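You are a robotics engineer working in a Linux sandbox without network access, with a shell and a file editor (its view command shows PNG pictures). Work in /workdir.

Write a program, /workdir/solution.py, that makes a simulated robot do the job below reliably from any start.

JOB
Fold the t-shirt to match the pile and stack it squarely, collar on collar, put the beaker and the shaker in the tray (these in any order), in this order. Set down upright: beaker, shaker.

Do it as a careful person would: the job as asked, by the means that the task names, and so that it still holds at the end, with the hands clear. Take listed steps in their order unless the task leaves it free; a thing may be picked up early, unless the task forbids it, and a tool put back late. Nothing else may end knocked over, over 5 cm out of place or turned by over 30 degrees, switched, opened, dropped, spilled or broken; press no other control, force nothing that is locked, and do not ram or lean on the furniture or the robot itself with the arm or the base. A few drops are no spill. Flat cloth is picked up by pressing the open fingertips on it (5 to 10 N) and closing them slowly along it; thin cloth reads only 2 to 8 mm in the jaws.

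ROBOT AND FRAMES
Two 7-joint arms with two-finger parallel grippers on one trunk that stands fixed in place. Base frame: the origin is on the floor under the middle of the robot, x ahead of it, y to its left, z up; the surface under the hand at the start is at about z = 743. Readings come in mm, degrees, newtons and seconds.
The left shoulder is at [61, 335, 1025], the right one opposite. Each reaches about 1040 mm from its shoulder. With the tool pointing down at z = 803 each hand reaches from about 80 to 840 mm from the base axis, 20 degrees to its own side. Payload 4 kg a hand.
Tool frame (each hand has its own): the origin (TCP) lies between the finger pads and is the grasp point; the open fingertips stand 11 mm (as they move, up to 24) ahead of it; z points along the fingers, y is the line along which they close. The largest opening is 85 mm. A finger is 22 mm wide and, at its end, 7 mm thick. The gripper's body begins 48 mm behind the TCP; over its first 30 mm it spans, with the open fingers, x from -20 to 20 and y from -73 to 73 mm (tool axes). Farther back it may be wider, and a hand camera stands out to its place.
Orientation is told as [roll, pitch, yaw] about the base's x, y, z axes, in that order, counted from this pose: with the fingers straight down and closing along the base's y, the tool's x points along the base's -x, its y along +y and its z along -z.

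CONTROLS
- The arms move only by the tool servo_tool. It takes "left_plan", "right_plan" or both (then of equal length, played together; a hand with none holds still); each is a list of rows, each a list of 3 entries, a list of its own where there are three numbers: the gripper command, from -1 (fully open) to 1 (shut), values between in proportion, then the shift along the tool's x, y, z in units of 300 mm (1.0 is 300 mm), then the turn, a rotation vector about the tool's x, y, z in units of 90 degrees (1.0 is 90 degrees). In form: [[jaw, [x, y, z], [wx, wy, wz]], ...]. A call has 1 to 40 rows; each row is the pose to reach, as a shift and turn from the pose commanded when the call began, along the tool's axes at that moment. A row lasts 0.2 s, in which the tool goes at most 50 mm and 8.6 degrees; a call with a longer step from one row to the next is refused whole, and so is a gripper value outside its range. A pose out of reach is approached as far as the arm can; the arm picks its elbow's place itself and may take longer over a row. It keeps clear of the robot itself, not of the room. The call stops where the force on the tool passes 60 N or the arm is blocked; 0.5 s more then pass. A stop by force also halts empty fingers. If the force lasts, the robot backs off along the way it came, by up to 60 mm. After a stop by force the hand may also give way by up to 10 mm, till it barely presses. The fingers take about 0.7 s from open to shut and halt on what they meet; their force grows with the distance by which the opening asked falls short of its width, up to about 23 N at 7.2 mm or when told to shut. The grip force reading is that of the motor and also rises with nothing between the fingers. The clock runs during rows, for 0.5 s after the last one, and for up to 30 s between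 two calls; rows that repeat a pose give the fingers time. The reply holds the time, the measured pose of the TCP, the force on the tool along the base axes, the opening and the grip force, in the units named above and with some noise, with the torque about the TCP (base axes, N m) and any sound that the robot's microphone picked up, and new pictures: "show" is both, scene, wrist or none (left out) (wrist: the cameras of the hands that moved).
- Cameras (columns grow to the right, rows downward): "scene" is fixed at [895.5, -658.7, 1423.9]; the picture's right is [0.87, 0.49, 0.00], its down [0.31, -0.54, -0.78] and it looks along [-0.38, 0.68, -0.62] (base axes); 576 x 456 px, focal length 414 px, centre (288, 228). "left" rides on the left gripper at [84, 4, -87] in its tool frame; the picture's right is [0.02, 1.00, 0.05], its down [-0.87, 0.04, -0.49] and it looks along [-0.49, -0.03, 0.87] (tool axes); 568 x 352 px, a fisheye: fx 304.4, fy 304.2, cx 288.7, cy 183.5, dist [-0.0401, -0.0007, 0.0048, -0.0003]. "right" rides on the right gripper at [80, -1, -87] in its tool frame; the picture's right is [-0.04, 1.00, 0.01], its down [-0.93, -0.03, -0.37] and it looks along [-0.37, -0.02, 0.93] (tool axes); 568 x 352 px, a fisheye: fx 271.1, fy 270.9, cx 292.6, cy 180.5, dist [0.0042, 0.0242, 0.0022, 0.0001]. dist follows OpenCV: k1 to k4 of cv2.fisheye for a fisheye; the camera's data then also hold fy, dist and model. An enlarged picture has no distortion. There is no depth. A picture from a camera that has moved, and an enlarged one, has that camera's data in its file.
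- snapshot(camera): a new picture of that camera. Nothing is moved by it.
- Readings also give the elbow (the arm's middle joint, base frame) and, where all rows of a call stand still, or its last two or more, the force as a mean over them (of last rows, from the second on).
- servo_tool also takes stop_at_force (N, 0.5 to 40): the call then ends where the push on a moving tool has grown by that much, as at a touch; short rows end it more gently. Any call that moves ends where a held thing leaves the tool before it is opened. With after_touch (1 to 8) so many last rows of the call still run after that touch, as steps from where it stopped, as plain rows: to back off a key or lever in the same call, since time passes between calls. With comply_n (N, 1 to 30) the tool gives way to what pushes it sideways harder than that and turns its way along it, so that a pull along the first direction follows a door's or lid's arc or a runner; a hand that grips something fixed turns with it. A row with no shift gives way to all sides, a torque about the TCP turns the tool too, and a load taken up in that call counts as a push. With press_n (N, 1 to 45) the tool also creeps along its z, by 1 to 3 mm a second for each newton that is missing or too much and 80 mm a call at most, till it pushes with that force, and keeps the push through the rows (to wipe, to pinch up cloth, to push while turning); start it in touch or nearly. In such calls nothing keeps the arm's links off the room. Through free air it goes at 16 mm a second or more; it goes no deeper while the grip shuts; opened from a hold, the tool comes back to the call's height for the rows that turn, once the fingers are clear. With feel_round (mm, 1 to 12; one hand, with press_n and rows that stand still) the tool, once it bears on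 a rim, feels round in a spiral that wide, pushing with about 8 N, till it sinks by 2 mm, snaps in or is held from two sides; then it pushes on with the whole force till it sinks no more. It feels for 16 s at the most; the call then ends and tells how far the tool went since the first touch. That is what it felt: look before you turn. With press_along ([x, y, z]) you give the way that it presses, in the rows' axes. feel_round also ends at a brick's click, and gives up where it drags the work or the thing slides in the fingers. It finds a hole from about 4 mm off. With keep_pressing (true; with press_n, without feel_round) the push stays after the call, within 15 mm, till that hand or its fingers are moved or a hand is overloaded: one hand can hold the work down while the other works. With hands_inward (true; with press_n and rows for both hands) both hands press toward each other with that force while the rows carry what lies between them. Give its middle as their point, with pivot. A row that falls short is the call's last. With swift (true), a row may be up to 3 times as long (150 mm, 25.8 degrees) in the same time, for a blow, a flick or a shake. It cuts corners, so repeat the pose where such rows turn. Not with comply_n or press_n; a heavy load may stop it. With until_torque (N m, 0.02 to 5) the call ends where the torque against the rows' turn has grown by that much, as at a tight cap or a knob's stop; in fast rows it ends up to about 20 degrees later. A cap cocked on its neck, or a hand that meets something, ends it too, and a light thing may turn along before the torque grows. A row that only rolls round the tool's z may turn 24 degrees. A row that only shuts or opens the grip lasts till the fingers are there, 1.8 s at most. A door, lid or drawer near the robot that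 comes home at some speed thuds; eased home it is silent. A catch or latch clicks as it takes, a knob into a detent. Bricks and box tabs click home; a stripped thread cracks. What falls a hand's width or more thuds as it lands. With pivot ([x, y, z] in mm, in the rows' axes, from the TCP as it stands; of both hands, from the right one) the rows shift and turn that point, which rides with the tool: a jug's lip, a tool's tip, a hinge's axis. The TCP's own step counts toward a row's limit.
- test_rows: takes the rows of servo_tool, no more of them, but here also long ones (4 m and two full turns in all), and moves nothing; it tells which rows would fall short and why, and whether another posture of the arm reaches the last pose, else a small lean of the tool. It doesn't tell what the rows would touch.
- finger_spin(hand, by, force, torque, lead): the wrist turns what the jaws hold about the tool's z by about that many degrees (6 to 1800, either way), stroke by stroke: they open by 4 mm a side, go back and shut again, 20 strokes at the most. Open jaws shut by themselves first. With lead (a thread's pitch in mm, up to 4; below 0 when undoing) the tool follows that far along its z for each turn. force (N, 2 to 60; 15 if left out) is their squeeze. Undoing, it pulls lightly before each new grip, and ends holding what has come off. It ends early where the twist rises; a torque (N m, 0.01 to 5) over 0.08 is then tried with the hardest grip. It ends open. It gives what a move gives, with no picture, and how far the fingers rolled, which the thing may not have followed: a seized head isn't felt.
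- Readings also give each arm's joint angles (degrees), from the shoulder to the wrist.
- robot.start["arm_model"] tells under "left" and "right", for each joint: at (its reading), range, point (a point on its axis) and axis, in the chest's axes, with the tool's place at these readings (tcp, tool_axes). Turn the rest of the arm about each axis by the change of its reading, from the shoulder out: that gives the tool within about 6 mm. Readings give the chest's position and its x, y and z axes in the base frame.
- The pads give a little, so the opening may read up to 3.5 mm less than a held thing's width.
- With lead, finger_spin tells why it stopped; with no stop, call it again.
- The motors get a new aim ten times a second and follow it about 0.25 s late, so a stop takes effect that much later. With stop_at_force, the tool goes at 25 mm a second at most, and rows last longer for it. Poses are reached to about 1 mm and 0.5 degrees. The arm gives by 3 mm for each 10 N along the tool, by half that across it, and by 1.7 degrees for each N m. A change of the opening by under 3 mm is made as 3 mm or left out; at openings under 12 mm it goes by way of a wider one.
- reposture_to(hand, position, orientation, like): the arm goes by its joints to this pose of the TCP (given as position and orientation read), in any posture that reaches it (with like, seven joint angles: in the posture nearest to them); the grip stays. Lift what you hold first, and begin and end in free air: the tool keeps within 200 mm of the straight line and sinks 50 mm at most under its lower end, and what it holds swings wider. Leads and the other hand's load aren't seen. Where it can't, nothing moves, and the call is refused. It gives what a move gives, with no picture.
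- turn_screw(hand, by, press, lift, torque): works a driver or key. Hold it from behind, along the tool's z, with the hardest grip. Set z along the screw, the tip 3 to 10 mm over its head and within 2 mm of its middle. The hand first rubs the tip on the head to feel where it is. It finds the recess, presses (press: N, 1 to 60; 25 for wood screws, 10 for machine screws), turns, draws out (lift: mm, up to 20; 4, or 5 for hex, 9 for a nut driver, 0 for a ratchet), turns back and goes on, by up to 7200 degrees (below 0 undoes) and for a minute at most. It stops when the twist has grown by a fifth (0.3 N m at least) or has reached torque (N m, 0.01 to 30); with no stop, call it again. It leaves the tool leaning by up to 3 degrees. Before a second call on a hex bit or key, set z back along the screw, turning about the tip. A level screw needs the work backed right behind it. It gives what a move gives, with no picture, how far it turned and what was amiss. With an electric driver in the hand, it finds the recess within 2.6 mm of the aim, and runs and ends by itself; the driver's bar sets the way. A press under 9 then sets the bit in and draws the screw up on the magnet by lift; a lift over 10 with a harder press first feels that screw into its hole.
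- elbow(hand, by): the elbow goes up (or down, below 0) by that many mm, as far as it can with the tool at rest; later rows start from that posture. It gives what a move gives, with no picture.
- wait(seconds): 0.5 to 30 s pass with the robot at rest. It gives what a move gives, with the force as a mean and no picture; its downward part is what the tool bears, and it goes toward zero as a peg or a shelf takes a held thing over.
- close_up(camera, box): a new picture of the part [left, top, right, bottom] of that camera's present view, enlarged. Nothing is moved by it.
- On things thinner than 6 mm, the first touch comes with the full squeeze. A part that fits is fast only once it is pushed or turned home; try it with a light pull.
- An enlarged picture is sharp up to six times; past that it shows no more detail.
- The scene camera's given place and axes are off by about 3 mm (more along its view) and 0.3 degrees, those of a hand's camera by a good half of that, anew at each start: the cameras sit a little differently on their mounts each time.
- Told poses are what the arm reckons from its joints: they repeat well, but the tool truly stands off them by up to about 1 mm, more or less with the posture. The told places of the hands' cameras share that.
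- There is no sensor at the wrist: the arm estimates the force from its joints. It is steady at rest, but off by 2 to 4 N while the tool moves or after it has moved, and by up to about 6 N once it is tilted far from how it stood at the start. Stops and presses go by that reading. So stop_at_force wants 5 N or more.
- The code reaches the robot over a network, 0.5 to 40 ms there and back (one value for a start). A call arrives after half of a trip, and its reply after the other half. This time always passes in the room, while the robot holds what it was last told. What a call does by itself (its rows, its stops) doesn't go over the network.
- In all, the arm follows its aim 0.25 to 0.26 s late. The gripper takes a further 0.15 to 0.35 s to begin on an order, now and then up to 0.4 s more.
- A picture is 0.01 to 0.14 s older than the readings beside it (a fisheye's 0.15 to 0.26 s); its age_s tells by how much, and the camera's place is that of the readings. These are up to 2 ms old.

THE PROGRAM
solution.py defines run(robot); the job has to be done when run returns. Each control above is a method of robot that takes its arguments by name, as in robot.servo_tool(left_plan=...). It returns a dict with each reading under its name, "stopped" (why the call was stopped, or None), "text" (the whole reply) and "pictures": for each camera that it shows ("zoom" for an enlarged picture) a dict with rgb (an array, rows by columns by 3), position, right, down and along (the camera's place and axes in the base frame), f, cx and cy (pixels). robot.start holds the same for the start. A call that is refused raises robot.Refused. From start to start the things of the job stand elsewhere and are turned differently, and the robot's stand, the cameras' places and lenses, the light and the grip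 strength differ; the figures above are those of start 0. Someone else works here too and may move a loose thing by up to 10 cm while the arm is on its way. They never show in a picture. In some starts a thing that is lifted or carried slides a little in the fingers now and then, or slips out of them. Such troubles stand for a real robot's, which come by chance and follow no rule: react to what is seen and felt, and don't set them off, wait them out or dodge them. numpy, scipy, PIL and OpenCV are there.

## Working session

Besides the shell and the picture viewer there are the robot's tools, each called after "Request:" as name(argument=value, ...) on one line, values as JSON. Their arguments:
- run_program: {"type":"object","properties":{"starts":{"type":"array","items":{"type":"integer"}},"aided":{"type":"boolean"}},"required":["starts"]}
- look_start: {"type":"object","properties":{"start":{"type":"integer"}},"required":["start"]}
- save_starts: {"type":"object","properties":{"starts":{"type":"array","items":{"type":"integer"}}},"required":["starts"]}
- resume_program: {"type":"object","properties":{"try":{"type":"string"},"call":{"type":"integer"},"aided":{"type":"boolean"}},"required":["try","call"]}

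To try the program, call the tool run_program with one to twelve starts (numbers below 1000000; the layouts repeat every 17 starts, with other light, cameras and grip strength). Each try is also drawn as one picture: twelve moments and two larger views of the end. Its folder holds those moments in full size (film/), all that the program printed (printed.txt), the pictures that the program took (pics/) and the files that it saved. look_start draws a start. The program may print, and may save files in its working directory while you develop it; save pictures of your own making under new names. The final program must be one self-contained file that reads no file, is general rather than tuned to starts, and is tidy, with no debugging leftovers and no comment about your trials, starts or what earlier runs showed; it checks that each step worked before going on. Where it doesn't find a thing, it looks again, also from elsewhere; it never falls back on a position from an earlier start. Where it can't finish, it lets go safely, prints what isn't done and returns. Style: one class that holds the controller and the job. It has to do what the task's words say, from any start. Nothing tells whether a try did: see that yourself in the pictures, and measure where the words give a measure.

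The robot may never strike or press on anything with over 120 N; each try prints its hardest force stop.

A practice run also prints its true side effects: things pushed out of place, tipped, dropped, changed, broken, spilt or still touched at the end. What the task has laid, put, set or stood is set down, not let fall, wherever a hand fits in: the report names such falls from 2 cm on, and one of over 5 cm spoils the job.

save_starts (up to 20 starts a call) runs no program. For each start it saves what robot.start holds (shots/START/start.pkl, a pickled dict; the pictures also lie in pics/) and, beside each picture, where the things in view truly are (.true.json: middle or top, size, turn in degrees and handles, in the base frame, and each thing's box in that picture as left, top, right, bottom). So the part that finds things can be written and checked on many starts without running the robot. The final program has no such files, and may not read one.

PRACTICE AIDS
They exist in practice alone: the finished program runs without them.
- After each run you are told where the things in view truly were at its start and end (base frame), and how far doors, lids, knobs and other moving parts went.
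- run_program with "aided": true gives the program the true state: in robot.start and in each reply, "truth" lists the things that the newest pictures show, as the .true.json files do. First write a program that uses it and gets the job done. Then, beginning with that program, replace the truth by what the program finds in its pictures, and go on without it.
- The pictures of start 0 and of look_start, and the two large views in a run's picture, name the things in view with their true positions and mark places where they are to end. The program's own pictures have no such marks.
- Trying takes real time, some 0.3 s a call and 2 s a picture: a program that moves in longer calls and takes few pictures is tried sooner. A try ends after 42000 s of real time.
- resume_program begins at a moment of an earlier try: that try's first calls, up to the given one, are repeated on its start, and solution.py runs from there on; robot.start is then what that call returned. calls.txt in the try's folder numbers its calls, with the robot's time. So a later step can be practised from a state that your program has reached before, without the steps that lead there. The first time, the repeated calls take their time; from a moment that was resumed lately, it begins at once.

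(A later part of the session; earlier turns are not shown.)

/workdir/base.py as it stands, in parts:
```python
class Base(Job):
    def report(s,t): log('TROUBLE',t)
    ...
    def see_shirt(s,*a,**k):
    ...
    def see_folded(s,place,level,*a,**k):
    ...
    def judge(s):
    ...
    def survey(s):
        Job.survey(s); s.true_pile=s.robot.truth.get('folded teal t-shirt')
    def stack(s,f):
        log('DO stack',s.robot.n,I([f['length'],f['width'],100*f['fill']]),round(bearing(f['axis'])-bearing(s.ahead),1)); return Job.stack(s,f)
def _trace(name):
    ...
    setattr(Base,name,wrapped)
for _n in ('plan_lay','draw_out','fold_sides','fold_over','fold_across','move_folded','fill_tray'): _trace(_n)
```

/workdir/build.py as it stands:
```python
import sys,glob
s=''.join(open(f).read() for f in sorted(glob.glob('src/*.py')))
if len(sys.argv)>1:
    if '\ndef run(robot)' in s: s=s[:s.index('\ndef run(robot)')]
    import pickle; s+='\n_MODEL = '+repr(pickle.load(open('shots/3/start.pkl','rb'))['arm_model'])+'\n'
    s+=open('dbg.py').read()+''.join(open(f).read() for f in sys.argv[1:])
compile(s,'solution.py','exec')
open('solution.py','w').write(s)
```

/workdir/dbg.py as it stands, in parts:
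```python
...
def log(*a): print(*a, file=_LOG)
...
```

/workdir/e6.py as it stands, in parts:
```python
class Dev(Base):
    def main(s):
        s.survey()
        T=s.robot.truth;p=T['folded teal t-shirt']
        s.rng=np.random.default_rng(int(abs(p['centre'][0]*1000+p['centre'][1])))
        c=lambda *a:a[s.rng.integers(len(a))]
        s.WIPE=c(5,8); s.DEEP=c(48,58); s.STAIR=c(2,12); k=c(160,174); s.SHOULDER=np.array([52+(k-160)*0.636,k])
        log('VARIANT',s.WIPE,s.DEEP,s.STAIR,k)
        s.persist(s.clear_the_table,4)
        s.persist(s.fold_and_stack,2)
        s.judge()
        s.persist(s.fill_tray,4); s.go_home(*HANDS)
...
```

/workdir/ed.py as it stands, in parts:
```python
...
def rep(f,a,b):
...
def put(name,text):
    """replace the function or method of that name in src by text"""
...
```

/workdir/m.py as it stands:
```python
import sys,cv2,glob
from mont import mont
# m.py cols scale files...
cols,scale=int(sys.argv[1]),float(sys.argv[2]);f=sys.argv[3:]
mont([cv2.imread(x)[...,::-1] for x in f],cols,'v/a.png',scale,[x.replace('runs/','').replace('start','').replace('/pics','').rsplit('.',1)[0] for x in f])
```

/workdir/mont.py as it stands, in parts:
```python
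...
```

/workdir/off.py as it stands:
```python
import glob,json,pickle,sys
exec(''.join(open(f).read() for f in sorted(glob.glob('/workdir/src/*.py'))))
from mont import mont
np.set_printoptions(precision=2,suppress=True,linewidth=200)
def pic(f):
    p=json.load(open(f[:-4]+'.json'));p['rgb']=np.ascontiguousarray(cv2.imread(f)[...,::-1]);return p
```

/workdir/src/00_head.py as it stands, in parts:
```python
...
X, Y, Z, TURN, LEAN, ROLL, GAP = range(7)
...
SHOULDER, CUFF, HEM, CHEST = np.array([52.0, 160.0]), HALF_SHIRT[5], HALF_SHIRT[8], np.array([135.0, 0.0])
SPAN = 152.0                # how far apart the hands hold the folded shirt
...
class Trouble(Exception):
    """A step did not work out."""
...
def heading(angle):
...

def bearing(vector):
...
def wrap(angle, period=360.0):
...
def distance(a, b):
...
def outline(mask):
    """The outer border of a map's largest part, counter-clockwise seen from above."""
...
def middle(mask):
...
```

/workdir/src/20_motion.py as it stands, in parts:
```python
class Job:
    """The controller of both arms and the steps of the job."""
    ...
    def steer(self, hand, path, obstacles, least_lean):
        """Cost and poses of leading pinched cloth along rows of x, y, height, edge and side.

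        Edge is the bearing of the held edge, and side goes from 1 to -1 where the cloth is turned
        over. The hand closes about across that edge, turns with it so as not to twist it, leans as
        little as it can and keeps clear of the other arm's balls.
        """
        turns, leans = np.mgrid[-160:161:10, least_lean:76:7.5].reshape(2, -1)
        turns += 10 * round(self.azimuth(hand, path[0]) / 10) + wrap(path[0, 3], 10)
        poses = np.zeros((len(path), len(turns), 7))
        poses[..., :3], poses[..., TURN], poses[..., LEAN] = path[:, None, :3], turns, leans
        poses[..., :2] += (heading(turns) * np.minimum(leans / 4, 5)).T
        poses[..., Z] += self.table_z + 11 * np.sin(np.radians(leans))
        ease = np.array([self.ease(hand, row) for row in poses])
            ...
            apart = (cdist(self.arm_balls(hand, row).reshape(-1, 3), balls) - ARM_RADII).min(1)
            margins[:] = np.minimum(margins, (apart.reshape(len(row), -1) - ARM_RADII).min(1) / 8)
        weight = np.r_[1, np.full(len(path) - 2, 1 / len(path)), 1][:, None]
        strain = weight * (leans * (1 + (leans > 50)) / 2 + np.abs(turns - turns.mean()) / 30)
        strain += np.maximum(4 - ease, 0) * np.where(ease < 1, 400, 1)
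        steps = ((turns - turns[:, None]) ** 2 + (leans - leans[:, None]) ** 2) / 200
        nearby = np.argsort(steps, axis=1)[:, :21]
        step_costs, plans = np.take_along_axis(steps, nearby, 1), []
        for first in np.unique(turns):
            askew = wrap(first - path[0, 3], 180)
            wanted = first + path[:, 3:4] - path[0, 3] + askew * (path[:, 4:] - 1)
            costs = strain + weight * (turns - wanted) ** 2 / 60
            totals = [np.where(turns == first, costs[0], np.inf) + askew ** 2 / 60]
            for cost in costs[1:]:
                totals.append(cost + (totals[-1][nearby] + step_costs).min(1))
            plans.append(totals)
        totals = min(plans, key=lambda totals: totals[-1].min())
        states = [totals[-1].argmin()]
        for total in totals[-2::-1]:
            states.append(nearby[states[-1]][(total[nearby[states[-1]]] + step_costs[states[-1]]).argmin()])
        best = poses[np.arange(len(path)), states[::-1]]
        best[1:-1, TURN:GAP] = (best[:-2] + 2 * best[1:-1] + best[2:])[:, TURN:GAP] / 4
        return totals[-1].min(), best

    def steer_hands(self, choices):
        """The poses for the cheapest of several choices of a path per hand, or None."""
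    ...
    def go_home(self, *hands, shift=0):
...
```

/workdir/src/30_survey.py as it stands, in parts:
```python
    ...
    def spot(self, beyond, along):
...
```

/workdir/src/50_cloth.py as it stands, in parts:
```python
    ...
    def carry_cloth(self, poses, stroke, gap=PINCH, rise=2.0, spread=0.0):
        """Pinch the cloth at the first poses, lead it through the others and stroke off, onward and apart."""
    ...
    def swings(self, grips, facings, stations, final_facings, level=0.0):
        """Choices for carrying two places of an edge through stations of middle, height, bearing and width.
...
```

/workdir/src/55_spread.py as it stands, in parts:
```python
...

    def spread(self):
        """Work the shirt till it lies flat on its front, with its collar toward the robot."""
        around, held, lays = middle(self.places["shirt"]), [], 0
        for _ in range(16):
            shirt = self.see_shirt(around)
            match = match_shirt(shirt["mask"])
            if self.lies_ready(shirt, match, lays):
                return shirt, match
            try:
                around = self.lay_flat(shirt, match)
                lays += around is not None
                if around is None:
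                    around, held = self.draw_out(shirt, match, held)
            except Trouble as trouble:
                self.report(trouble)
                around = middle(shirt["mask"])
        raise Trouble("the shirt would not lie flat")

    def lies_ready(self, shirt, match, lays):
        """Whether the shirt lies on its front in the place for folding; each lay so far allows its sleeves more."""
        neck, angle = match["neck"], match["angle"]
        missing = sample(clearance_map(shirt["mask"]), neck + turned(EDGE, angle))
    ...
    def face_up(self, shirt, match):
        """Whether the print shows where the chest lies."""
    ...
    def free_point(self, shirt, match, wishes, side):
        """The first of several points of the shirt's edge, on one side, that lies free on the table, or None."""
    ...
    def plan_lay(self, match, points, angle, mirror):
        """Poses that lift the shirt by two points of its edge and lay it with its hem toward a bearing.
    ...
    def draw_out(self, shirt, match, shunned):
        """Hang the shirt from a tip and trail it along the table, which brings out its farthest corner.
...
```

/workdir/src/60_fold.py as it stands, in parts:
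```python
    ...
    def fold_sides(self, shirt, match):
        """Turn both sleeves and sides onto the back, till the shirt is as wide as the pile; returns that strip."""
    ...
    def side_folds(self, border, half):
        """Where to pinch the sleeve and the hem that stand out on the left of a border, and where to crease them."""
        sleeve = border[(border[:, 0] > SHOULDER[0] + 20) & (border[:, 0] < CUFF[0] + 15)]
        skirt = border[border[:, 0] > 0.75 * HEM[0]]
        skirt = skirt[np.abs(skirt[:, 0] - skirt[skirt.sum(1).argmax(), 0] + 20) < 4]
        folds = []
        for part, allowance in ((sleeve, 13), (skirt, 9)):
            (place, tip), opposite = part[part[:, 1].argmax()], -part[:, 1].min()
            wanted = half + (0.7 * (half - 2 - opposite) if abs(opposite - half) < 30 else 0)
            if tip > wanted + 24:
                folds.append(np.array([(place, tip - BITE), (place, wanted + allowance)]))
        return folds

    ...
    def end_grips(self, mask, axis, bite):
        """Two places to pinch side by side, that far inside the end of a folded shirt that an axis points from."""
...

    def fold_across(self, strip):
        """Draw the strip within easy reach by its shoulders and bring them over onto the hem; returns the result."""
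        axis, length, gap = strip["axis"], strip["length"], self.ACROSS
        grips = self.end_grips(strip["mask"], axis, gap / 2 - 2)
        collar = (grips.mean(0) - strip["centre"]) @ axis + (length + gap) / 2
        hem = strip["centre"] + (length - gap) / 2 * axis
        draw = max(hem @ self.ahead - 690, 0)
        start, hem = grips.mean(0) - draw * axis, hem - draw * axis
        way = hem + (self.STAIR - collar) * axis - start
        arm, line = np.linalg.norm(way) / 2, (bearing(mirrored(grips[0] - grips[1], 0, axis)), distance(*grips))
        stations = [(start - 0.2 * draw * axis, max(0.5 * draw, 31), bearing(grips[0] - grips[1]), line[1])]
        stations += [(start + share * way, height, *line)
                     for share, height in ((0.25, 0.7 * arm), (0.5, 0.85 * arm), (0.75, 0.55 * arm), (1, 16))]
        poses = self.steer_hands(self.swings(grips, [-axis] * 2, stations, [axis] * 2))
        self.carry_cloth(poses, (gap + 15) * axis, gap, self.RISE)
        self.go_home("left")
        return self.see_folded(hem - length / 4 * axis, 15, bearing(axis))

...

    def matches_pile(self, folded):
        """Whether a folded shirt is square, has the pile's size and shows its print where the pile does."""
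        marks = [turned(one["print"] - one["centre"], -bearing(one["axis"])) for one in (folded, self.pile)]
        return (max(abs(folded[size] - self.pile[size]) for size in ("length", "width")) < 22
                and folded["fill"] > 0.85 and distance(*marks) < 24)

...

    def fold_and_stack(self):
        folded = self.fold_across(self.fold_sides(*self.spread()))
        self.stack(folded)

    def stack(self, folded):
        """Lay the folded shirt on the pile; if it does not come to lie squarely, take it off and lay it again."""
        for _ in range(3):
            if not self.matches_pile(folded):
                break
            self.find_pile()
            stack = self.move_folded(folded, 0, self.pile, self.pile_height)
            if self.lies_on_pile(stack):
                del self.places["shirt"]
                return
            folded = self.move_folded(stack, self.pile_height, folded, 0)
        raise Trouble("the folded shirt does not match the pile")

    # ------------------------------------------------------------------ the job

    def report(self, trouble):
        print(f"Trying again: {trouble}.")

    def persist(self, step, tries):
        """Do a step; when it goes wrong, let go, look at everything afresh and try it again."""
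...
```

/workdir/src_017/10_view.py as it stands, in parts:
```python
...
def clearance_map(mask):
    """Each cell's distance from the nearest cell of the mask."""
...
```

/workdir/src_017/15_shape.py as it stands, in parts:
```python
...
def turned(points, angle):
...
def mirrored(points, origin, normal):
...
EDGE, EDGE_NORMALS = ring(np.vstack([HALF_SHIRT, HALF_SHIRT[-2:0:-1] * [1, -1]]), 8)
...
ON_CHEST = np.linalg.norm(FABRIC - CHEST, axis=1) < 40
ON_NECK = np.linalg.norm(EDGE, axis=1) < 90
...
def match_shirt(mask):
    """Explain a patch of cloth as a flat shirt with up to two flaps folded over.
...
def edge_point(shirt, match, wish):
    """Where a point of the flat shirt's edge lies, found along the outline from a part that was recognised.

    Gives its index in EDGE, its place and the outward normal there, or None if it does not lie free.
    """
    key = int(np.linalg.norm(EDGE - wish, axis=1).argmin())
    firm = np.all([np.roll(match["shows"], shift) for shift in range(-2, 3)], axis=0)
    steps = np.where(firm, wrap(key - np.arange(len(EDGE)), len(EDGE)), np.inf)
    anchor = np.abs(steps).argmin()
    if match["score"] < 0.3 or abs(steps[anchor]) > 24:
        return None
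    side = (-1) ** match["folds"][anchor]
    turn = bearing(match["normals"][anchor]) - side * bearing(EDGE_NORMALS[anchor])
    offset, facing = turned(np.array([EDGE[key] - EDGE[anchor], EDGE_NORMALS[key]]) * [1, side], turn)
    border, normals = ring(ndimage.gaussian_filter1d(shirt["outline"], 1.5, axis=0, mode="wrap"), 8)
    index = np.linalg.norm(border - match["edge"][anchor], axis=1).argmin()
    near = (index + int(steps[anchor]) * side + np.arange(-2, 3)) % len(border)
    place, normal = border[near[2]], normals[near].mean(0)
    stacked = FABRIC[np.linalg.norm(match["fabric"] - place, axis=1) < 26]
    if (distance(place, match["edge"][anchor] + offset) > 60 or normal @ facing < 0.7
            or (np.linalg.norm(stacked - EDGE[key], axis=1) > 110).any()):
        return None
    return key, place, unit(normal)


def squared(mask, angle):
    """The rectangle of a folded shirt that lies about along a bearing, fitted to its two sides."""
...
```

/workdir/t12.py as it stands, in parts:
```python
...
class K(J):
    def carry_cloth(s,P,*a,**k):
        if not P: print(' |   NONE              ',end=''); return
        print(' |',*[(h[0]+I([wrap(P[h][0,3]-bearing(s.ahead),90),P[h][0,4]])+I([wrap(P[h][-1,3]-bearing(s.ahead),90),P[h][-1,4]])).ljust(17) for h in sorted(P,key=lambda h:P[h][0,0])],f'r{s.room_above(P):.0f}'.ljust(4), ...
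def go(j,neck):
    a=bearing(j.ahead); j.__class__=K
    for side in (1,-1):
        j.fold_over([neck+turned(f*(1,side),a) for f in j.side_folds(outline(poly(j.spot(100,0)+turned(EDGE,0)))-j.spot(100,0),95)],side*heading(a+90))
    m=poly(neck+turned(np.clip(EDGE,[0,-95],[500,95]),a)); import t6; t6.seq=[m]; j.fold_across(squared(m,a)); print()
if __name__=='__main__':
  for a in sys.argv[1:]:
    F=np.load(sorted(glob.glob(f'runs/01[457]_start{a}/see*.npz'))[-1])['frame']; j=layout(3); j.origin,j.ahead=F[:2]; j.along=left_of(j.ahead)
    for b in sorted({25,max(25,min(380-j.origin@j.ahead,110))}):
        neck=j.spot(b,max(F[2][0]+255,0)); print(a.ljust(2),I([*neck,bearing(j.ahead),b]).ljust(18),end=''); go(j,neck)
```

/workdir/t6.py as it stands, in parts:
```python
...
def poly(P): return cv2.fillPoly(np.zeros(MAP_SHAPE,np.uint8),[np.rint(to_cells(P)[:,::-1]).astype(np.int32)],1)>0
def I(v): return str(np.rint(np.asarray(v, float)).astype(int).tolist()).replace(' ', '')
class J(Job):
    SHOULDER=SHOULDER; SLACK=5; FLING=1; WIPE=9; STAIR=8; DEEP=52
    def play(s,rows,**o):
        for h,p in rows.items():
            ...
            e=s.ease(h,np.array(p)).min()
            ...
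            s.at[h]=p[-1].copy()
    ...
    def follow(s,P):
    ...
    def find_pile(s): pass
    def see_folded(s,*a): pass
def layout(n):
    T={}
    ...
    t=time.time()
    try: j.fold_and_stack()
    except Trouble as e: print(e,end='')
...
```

View /workdir/v/a.png

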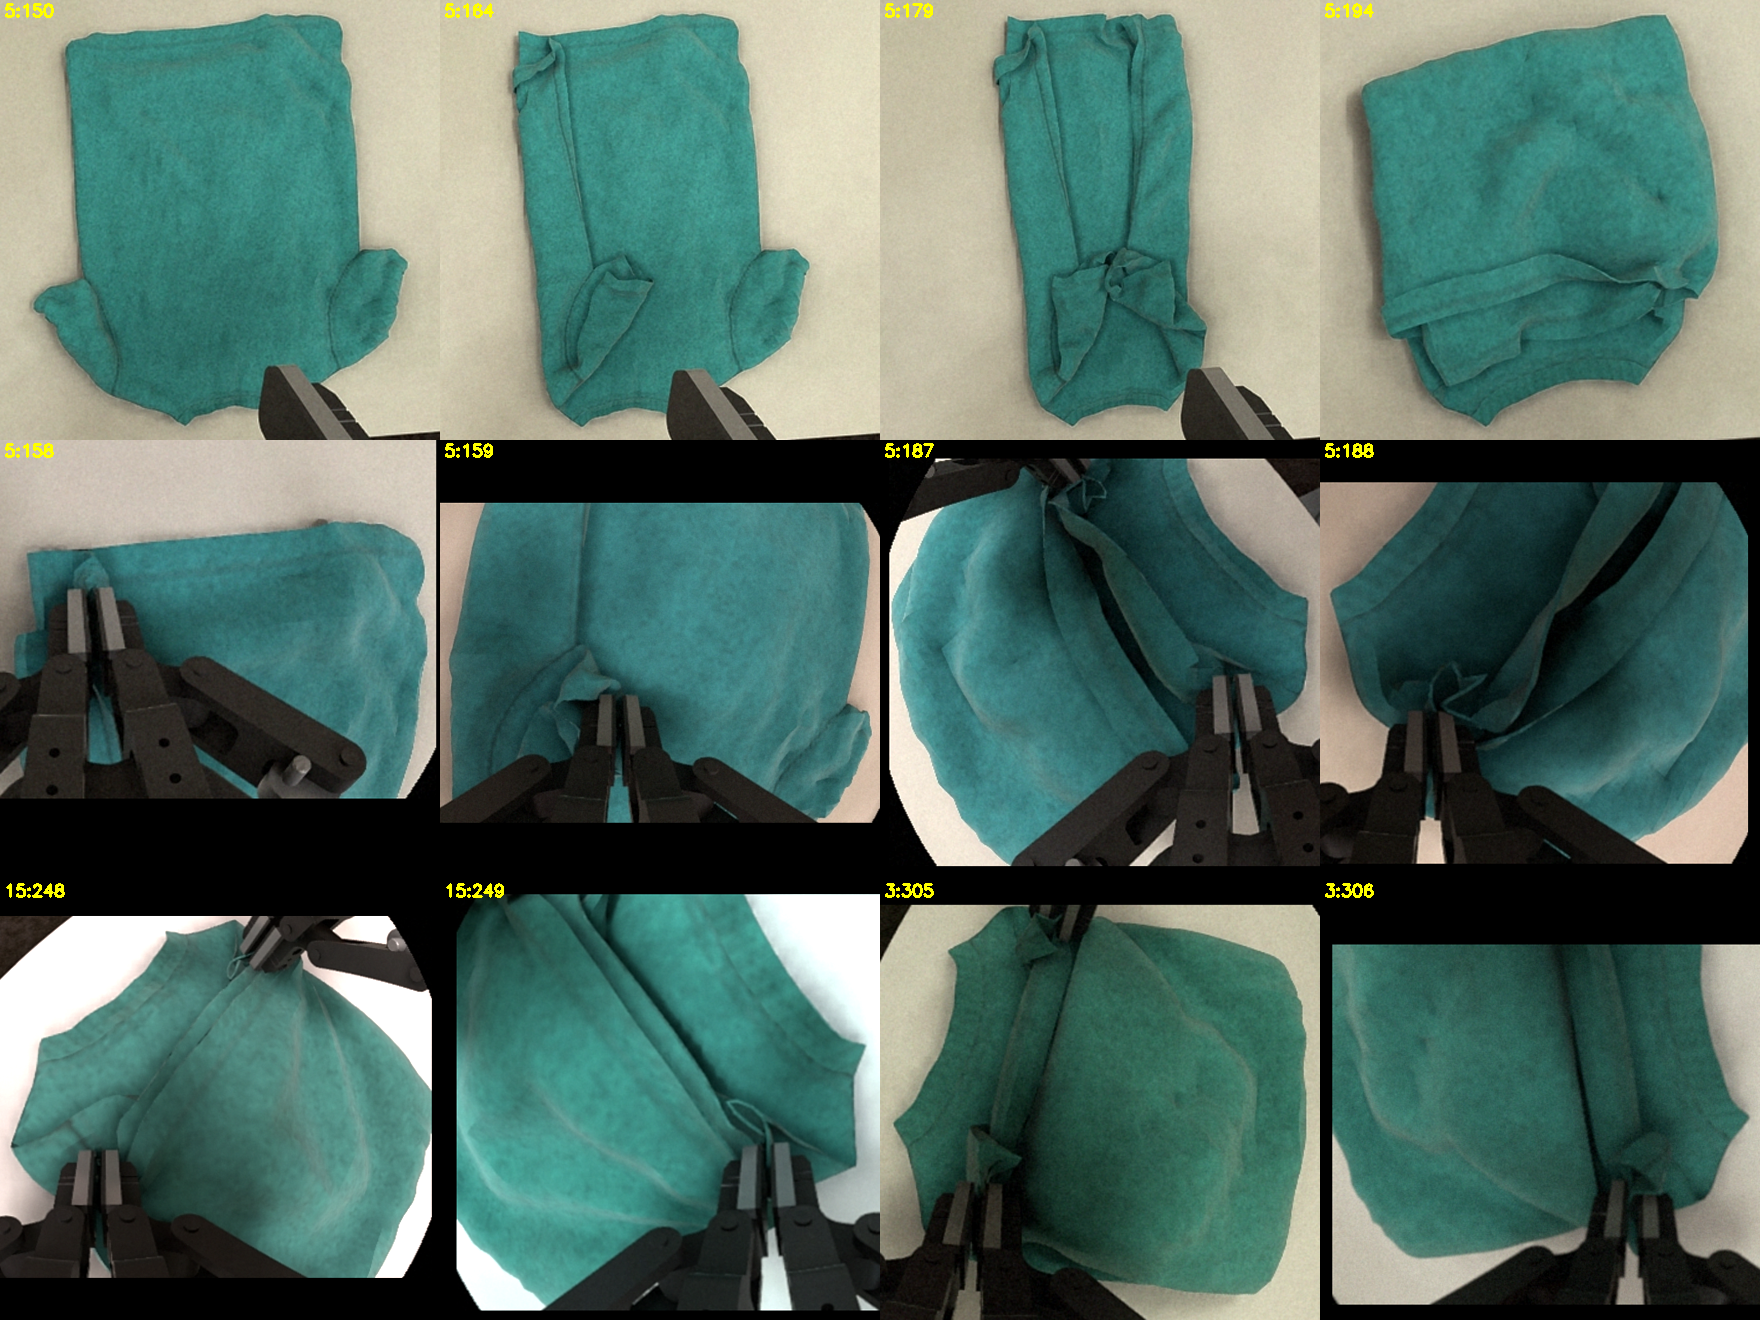

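```bash
cd /workdir && python - <<'E'
from ed import *
put('fold_across','''
    def fold_across(self, strip):
        """Bring the hem over onto the shoulders."""
        centre, axis, length, gap = strip["centre"], strip["axis"], strip["length"], self.ACROSS
        grips = self.end_grips(strip["mask"], -axis, gap / 2 - 3)
        way = centre + (1.5 * gap + self.STAIR - length / 2) * axis - grips.mean(0)
        arm, line = np.linalg.norm(way) / 2, (bearing(mirrored(grips[0] - grips[1], 0, axis)), distance(*grips))
        stations = [(grips.mean(0) + share * way, height, *line)
                    for share, height in ((0.25, 0.65 * arm), (0.5, 0.85 * arm), (0.75, 0.55 * arm), (1, 18))]
        poses = self.steer_hands(self.swings(grips, [axis] * 2, stations, [-axis] * 2))
        self.carry_cloth(poses, -(gap + 15) * axis, gap, self.RISE)
''')
put('move_folded','''
    def turn_onto(self, folded, level, goal, top):
        """Lift the folded shirt from a level by its shoulders and hem, and lay it turned over on a goal at another.

        The fold touches down first and is not drawn along, for it would take the pile's top shirt with it.
        """
        axis, gap = folded["axis"], np.interp(folded["length"] - HEM[0] / 2, (12, 26), (58, 76))
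        grips = self.end_grips(folded["mask"], -axis, gap / 2 - 2)
        held = turned(grips - folded["centre"], -bearing(axis)) - [gap / 2, 0]
        goals = goal["centre"] + turned(held * [1, -1] + [self.ONWARD, 0], bearing(goal["axis"]))
        hanging, line = folded["length"] / 2 + held[:, 0].mean(), (bearing(goals[0] - goals[1]), distance(*goals))
        high = max(level, top) + hanging + 25
        stations = [(grips.mean(0) - share * hanging * axis, height, bearing(grips[0] - grips[1]), line[1])
                    for share, height in ((0.4, level + 0.6 * hanging), (0.75, high))]
        stations += [(goals.mean(0) - back * goal["axis"], height, *line)
                     for back, height in ((hanging, high), (hanging - 12, top + hanging - 10),
                                          (0.45 * hanging, top + 0.55 * hanging), (22, top + 30), (0, top + 12))]
        poses = self.steer_hands(self.swings(grips, [axis] * 2, stations, [goal["axis"]] * 2, level))
        self.carry_cloth(poses, (gap + 15) * goal["axis"], gap, self.RISE + 4)
''')
put('matches_pile','''
    def matches_pile(self, folded):
        """Whether a folded shirt is square and has the pile's size."""
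        return max(abs(folded[size] - self.pile[size]) for size in ("length", "width")) < 22 and folded["fill"] > 0.85
''')
put('stack','')
put('fold_and_stack','''
    def fold_and_stack(self):
        strip = self.fold_sides(*self.spread())
        self.fold_across(strip)
        self.stack({"centre": strip["centre"] - strip["length"] / 4 * strip["axis"], "axis": -strip["axis"]})

    def stack(self, place):
        """Lay the shirt that lies folded at a place on the pile; take it off again if it does not lie squarely."""
        for _ in range(3):
            folded = squared(self.see_shirt(place["centre"], 220)["mask"], bearing(place["axis"]))
            if not self.matches_pile(folded):
                break
            self.go_home("left")
            self.find_pile()
            self.turn_onto(folded, 0, self.pile, self.pile_height)
            self.go_home("left")
            stack = self.see_folded(self.pile["centre"], self.pile_height + 15, bearing(self.pile["axis"]))
            if self.lies_on_pile(stack):
                del self.places["shirt"]
                return
            self.turn_onto(stack, self.pile_height, place, 0)
        raise Trouble("the folded shirt does not match the pile")
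''')
rep('60','((sleeve, 13), (skirt, 9))','((sleeve, 10), (skirt, 3))')
put('spread','''
    def spread(self):
        """Work the shirt till it lies flat on its front, with its collar toward the robot.

        The last lay is one by the shoulders, as only that draws out both layers of the hem.
        """
        around, held, lays = middle(self.places["shirt"]), [], []
        for _ in range(18):
            shirt = self.see_shirt(around)
            match = match_shirt(shirt["mask"])
            if lays[-1:] != ["hem"] and self.lies_ready(shirt, match, len(lays)):
                return shirt, match
            try:
                around = self.lay_flat(shirt, match, lays)
                if around is None:
                    around, held = self.draw_out(shirt, match, held)
            except Trouble as trouble:
                self.report(trouble)
                around = middle(shirt["mask"])
        raise Trouble("the shirt would not lie flat")
''')
put('lay_flat','''
    def lay_flat(self, shirt, match, lays):
        """Lift the shirt by its shoulders or its hem and lay it out; adds that to the lays and returns where, or None.

        The hem is preferred while the neck is turned over, and after two lays by the shoulders. If the arms
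        cannot bring the shirt onto its front at once, it is laid another way for a second go.
        """
        down = (-1) ** (round(match["folds"][len(EDGE):][ON_CHEST].mean()) + self.face_up(shirt, match))
        holds = [("shoulders", np.outer([1, 0.85, 0.7], self.SHOULDER), -15, 65),
                 ("hem", HEM - [(0, 30), (0, 55)], 35, 25)]
        if match["shows"][ON_NECK].mean() < 0.4 and lays[-2:] != ["hem"] * 2 or lays[-2:] == ["shoulders"] * 2:
            holds.reverse()
        for name, wishes, onward, apart in holds:
            points = [self.free_point(shirt, match, wishes, side) for side in (1, -1)]
            if None in points:
                continue
            for turn, mirror in ((0, down), (90, down), (90, -down), (0, -down), (180, down), (180, -down)):
                poses, around, trail = self.plan_lay(match, points, bearing(self.ahead) + turn, mirror)
                if poses:
                    lays.append(name)
                    self.carry_cloth(poses, -onward * trail, spread=apart)
                    return around
        return None
''')
rep('base.py',"""    def stack(s,f):
        log('DO stack',s.robot.n,I([f['length'],f['width'],100*f['fill']]),round(bearing(f['axis'])-bearing(s.ahead),1)); return Job.stack(s,f)""",
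"""    def matches_pile(s,f):
        t=s.robot.truth.get('teal t-shirt')
        if 'view' not in f: log('DO stack',s.robot.n,I([f['length'],f['width'],100*f['fill']]),round(wrap(bearing(f['axis'])-bearing(s.ahead),180)),'\\n INSIDE',t and I(turned(np.array(t['own_corners']+[t['neck']])[:,:2]-f['centre'],-bearing(f['axis']))))
        return Job.matches_pile(s,f)
    def is_even(s,f):
        r=Job.is_even(s,f); log('NOTE strip',I([f['length'],f['width'],100*f['fill']]),r); return r
    def lies_on_pile(s,f):
        r=Job.lies_on_pile(s,f); log('NOTE piled',I([f['length'],f['width'],100*f['fill']]),I(turned(f['print']-s.pile['print'],-bearing(f['axis']))),round(clearance_map(s.pile['mask'])[f['mask']].max()),r); return r""")
rep('base.py',"'move_folded',","")
E
cat > e8.py <<'E'
class Dev(Base):
    WIPE=8; STAIR=0; ACROSS=42; RISE=10; ONWARD=6; SHOULDER=SHOULDER
    def main(s):
        s.survey()
        strip=squared(s.see_shirt(middle(s.places['shirt']))['mask'],bearing(s.ahead))
        s.spread=lambda:(); s.fold_sides=lambda:strip
        try: s.fold_and_stack()
        finally: s.judge()
E
python build.py base.py e8.py
cat > t15.py <<'E'
from t6 import *
j=layout(3);j.table[:]=True;j.table[0]=False
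for f in sorted(glob.glob('runs/01[57]_start*/see*.npz')):
    F=np.load(f);m=F['mask'];T=open(f[:-10]+'log.txt').read();n=int(f[-7:-4])
    import re
    k=re.search(rf'DO draw_out {n} (\S+)',T)
    if not k or float(k.group(1))<0.17: continue
    b=match_shirt(m);sc=b['score'];b['score']=1;sh=dict(mask=m,outline=outline(m));o=''
    for nm,w,tr in (('S',np.outer([1,.85,.7],SHOULDER),F['truth'][4:5,:2]),('H',HEM-[(0,30),(0,55)],F['truth'][:2,:2])):
        P=[j.free_point(sh,b,w,s) for s in (1,-1)]
        if None not in P: o+=f' {nm}{I(cdist([p[1] for p in P],tr).min(1))}'
    print(f[5:-4].replace('start','').replace('see',''),round(sc,2),o,end='; ')
E
python t15.py
```

```text
015_0/242 0.34 ; 015_1/186 0.33 ; 015_14/102 0.28 ; 015_14/206 0.33 ; 015_2/126 0.24  H[36,15]; 015_2/199 0.37 ; 015_6/096 0.17 ; 015_9/093 0.17 ; 015_9/109 0.17 ; 015_9/226 0.33 ; 017_11/236 0.34 ; 017_15/116 0.34 ; 017_2/188 0.27 ; 017_5/213 0.18 ; 017_5/226 0.18 ; 017_5/265 0.38 ; 017_8/110 0.26 ; 017_8/135 0.3  H[31,30]; 017_9/098 0.18 ; 017_9/124 0.23 ; 
```

Request:
resume_program(try="017_start5", call=180, aided=true)

```text
start 5: the program ran to its end; ended at 469 s after 52 calls; force stops 0; side effects: none; picture: runs/019_start5/film.png
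truly, at the start (base frame, mm): teal t-shirt middle [579.0, 180.0, 778.0], its own corners (two of the hem, then the upper outer ends) [[563.0, 134.0, 746.0], [558.0, 201.0, 746.0], [541.0, 269.0, 746.0], [621.0, 114.0, 745.0]], the middle of its top edge [567.0, 216.0, 796.0], 18% lying open; beaker middle [752.0, 394.0, 770.0], turned 89.0 degrees; tray top [766.0, -434.0, 749.0], turned -96.0 degrees; shaker middle [701.0, 236.0, 780.0], turned 171.0 degrees; folded teal t-shirt middle [569.0, -484.0, 775.0], turned -90.0 degrees; folded teal t-shirt middle [579.0, -481.0, 754.0], turned -93.0 degrees; tray middle [766.0, -434.0, 752.0], turned -96.0 degrees
truly, at the end (base frame, mm): teal t-shirt middle [598.0, -13.0, 758.0], its own corners (two of the hem, then the upper outer ends) [[534.0, 73.0, 755.0], [496.0, -75.0, 775.0], [596.0, -48.0, 775.0], [606.0, 48.0, 761.0]], the middle of its top edge [477.0, 5.0, 746.0], 30% lying open; beaker middle [912.0, -419.0, 770.0], turned 38.0 degrees; tray top [766.0, -434.0, 749.0], turned -96.0 degrees; shaker middle [840.0, -611.0, 780.0], turned 90.0 degrees; folded teal t-shirt middle [569.0, -484.0, 775.0], turned -90.0 degrees; folded teal t-shirt middle [579.0, -481.0, 754.0], turned -93.0 degrees; tray middle [766.0, -434.0, 752.0], turned -96.0 degrees
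folded shirt does not match the pile")
<run_path>.Trouble: the folded shirt does not match the pile
```

```bash
cd /workdir; cat > tl.sh <<'E'
#!/bin/bash
# tl.sh RUN START from-pattern [n]: condensed log
awk "/$3/,/^END/" runs/$1_start$2/log.txt | sed -E 's/ j\[[^]]*\]//g; s/ F\[[^]]*\]//g; s/<[a-z_<]*//; s/ servo//' | grep -vE 'repos|wait|travel|snaps|close|File|\^\^' | uniq | cut -c1-130 | head -${4:-40}
E
chmod +x tl.sh; ./tl.sh 019 5 '^DO fold_across' 16; python m.py 4 0.8 $(ls runs/019_start5/pics/*.png | tail -5 | head -4)
```

```text
DO fold_across 27
#31 pinch w44 t427.4 L[887,70] h14.4 [-60,45,0] g41.6 R[881,-73] h15.2 [60,45,0] g41.6
      shirt [[866,59,757],[893,-60,760],[625,-50,776],[621,53,768]] neck[482,-9,746] open0.54 top42
#32 pinch w110 t434.5 L[887,68] h12.4 [-60,46,0] g3.7 R[883,-73] h10.9 [61,45,0] g3.7
      shirt [[883,60,752],[900,-70,758],[637,-47,776],[635,55,768]] neck[493,-5,746] open0.54 top42
#33 follow w142 t438.2 L[526,71] h19.9 [-129,0,-1] g1.2 R[529,-79] h22.8 [120,22,0] g3.2
      shirt [[530,78,757],[532,-64,772],[589,-52,775],[602,47,762]] neck[476,5,746] open0.3 top56
#36 set_gap w161 t440.3 L[525,69] h19.7 [-129,0,-1] g44.9 R[529,-79] h22.5 [120,22,0] g44.9
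      shirt [[535,71,755],[545,-55,772],[596,-47,776],[606,48,761]] neck[477,5,746] open0.29 top57
#37 let_go w171 t441.8 L[468,68] h85.5 [-129,0,0] g44.9 R[472,-80] h87.7 [120,22,0] g44.9
      shirt [[534,73,755],[496,-75,775],[596,-48,775],[606,48,761]] neck[477,5,746] open0.3 top56
SEE 43 area 45104 rect [245,208]
DO stack 43 [248,212,86] -11 
 INSIDE [[64,-74],[73,78],[-20,33],[-12,-64],[107,3]]
#47 judge w184 t460.0 R[531,-295] h209.7 [-81,74,0] g85.1
RESULT [[-110,436],[103,363],[136,552],[-83,568],[-92,489]] top 14.0
```

View /workdir/v/a.png

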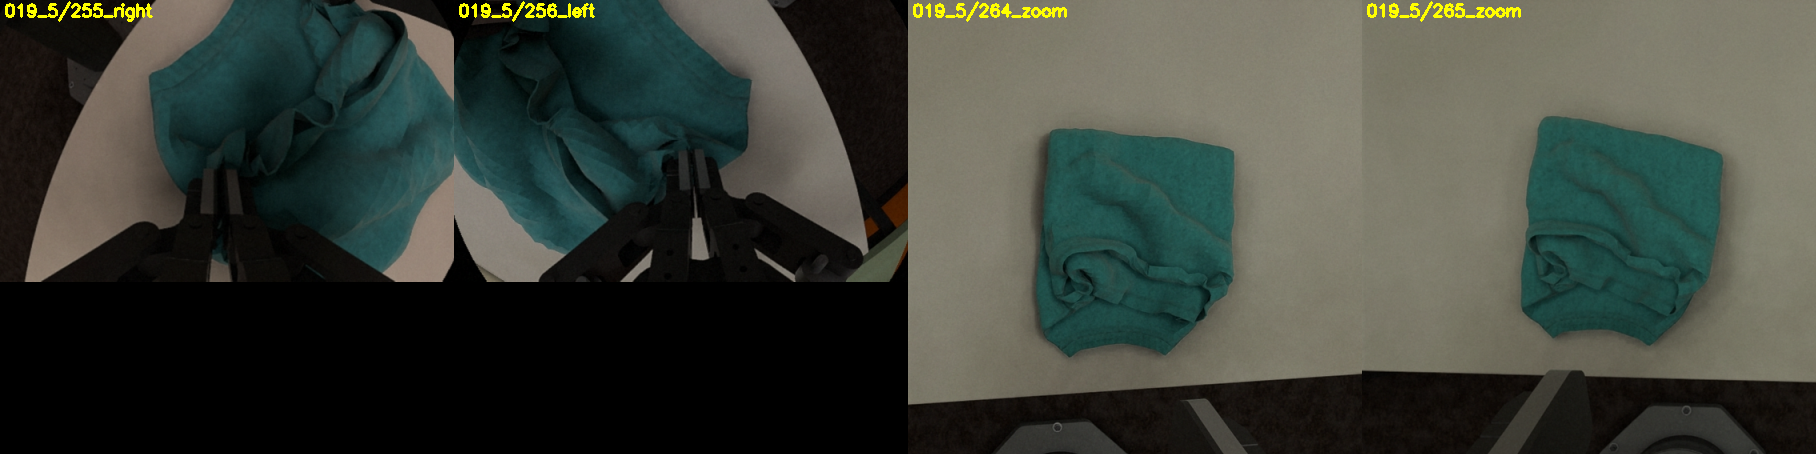

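```bash
cd /workdir && python - <<'E'
from ed import *
rep('20','''        over. The hand closes about across that edge, turns with it so as not to twist it, leans as
        little as it can and keeps clear of the other arm's balls.''','''        over. The hand closes about across that edge, turns with it so as not to twist it, leans as
        little and as steadily as it can and keeps clear of the other arm's balls.''')
rep('20','''        for first in np.unique(turns):
            askew = wrap(first - path[0, 3], 180)
            wanted = first + path[:, 3:4] - path[0, 3] + askew * (path[:, 4:] - 1)
            costs = strain + weight * (turns - wanted) ** 2 / 60
            totals = [np.where(turns == first, costs[0], np.inf) + askew ** 2 / 60]
''','''        askews = wrap(turns - path[0, 3], 180)
        first_costs = strain[0] + askews ** 2 / 60
        for first in np.argsort(first_costs - leans / 3)[:70]:
            wanted = turns[first] + path[:, 3:4] - path[0, 3] + askews[first] * (path[:, 4:] - 1)
            costs = strain + weight * ((turns - wanted) ** 2 + (leans - leans[first]) ** 2) / 60
            costs[1:] += weight[1:] * np.maximum(leans[first] - leans, 0) / 2.5
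            totals = [np.where(np.arange(len(turns)) == first, first_costs, np.inf)]
''')
rep('20','''        return totals[-1].min(), best
''','''        best[:, :2] = path[:, :2] + heading(best[:, TURN]).T * min(best[0, LEAN] / 4, 5)  # held by the pads' lower corner
        return totals[-1].min(), best
''')
rep('60','''(bearing(mirrored(grips[0] - grips[1], 0, axis)), distance(*grips))''','''(bearing(mirrored(grips[0] - grips[1], 0, axis)), SPAN - 4)''')
rep('15','match["score"] < 0.3','match["score"] < 0.23')
rep('t6.py','STAIR=8; DEEP=52','STAIR=0; ACROSS=40; RISE=10; ONWARD=6')
rep('t12.py','''j.fold_across(squared(m,a)); print()''','''j.fold_across(squared(m,a))
    m=poly(neck+turned(np.clip(EDGE,[0,-95],[226,95]),a)); j.turn_onto(squared(m,a+180),0,j.pile,39); print()''')
rep('t12.py','''    for b in sorted({25,max(25,min(380-j.origin@j.ahead,110))}):''','''    j.pile.update(centre=j.spot(135,F[2][0]-118),axis=j.ahead)
    for b in [28]:''')
rep('t12.py',"print(a.ljust(2),I([*neck,bearing(j.ahead),b]).ljust(18),end='')","print(a.ljust(2),end='')")
rep('t12.py',".ljust(17)","")
E
time (OMP_NUM_THREADS=1 python t12.py 0 1 2 3 4 5 6 7 8 > /tmp/a.txt 2>&1 &  OMP_NUM_THREADS=1 python t12.py 9 10 11 12 13 14 15 16 > /tmp/b.txt 2>&1; wait); cat /tmp/a.txt /tmp/b.txt | sed 's/\]\[/>/g; s/[][]//g' | cut -c1-170
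```

```text
0  | r10,22>-10,22 l0,22>0,22 r13  | r0,38>0,38 l-10,15>10,15 r13  | l10,8>-10,8 r-10,38>10,38 r34  | l0,0>0,0 r0,0>0,0 r36 
1  | r30,30>-30,30 l0,0>0,8 r11  | r0,22>0,22 l0,30>-10,22 r16  | l10,8>-10,8 r-20,38>20,38 r33  | l0,15>0,15 r0,0>0,0 r24 
2  | l0,22>0,22 r0,38>10,30 r24  | l0,22>0,22 r0,38>0,38 r24  | r-10,8>10,8 l30,38>-30,38 r30  | r0,0>0,0 l0,15>10,15 r24 
3  | l0,22>0,22 r0,30>10,22 r16  | l0,15>0,15 r0,22>0,22 r13  | r0,22>0,22 l0,22>0,22 r24  | r0,0>0,0 l0,15>10,22 r24 
4  | l0,0>0,15 r0,22>0,22 r9   | l0,8>0,8 r0,22>0,22 r11  | r0,0>0,0 l20,22>-20,22 r40  | r0,0>0,0 l0,22>0,30 r40 
5  | r0,38>0,38 l-10,30>0,30 r9   | r-10,22>20,38 l-20,45>0,45 r11  | r-30,38>30,38 l30,45>-30,45 r109 | l-9,22>21,38 r1,0>1,0 r41 
6  | l0,22>0,22 r0,30>0,22 r15  | r-20,38>20,38 l-10,30>10,30 r51  | r0,8>0,8 l10,38>-10,38 r30  | r0,0>0,0 l0,15>10,15 r24 
7  | l10,15>-20,30 r10,30>-10,30 r24  | r0,0>0,15 l-10,15>10,15 r10  | l0,0>0,0 r-10,15>10,15 r18  | l0,15>0,15 r0,0>0,0 r24 
8  | r0,0>0,0 l0,0>0,0 r10  | r0,0>0,8 l0,15>0,15 r8   | l0,0>0,0 r0,0>0,0 r32  | l0,15>0,15 r0,0>0,0 r24 
9  | r0,8>0,8 l0,22>0,22 r14  | r0,0>0,15 l0,22>0,22 r11  | l0,0>0,0 r-30,22>30,22 r37  | l0,22>10,38 r0,0>0,0 r40 
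10 | l10,38>-10,38 r10,38>0,30 r29  | r0,22>0,22 l0,38>-20,30 r12  | l20,22>-20,22 r-30,30>30,30 r44  | l0,22>0,30 r0,0>0,0 r40 
11 | r20,30>-20,30 l0,38>0,38 r14  | r-10,22>20,38 l-10,30>10,30 r18  | r-30,38>30,38 l30,30>-30,30 r79  | r0,0>0,0 l0,15>0,15 r24 
12 | r10,30>-10,30 l0,38>0,38 r9   | r0,22>0,22 l0,15>0,15 r19  | l0,0>0,0 r-30,38>30,38 r69  | l0,0>0,0 r0,0>0,0 r36 
13 | r0,8>0,8 l0,22>0,22 r14  | r0,22>0,22 l0,15>0,15 r27  | r0,0>0,0 l0,0>0,0 r32  | r0,0>0,0 l0,0>0,0 r36 
14 | r0,8>0,8 l0,22>0,22 r14  | r0,0>0,15 l0,22>0,22 r14  | l0,0>0,0 r-30,22>30,22 r37  | l0,15>0,15 r0,0>0,0 r24 
15 | r20,30>-20,30 l0,22>0,22 r15  | r0,38>0,38 l0,30>0,30 r26  | l30,22>-30,22 r-30,38>30,38 r65  | l0,15>0,15 r0,0>0,0 r24 
16 | r0,38>0,38 l0,0>0,0 r13  | r0,0>0,15 l0,22>0,22 r23  | l0,0>0,0 r0,0>0,0 r32  | l-10,15>10,15 r0,0>0,0 r24 
real	0m35.272s
user	1m5.665s
sys	0m0.151s
```

```bash
cd /workdir && python - <<'E'
from ed import *
rep('e6.py',"s.WIPE=c(5,8); s.DEEP=c(48,58); s.STAIR=c(2,12); k=c(160,174)","s.WIPE=8; s.STAIR=0; s.ONWARD=6; s.ACROSS=c(34,44); s.RISE=c(8,14); k=c(162,174)")
rep('e6.py',"log('VARIANT',s.WIPE,s.DEEP,s.STAIR,k)","log('VARIANT',s.ACROSS,s.RISE,k)")
rep('e6.py',">2700",">3000")
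rep('t6.py',"def see_folded(s,*a): pass","def see_folded(s,*a): pass\n    def lies_on_pile(s,f): return True")
E
python t6.py 5 13 2>&1 | cut -c1-300; python build.py base.py e6.py
```

```text
5 | _flat l[-16,0][-106,0] r[40,38][-50,38] r39 | _over l[-13,68][-43,75] r[-3,0][-3,0] r17 | _over l[-13,68][-43,75] r[-3,0][-3,0] r16 | cross l[-43,45][-143,38] r[47,45][127,45] r106 | _onto l[-103,22][-63,45] r[-93,0][-93,0] r41 7s
13 | _flat l[-24,0][-114,0] r[40,22][-50,22] r41 | _over l[-1,15][-1,30] r[19,30][-11,30] r22 | _over l[-1,15][-1,15] r[-1,22][-1,22] r12 | cross l[89,0][89,0] r[89,15][89,15] r19 | _onto l[89,0][89,0] r[-91,0][-91,0] r36 6s
```

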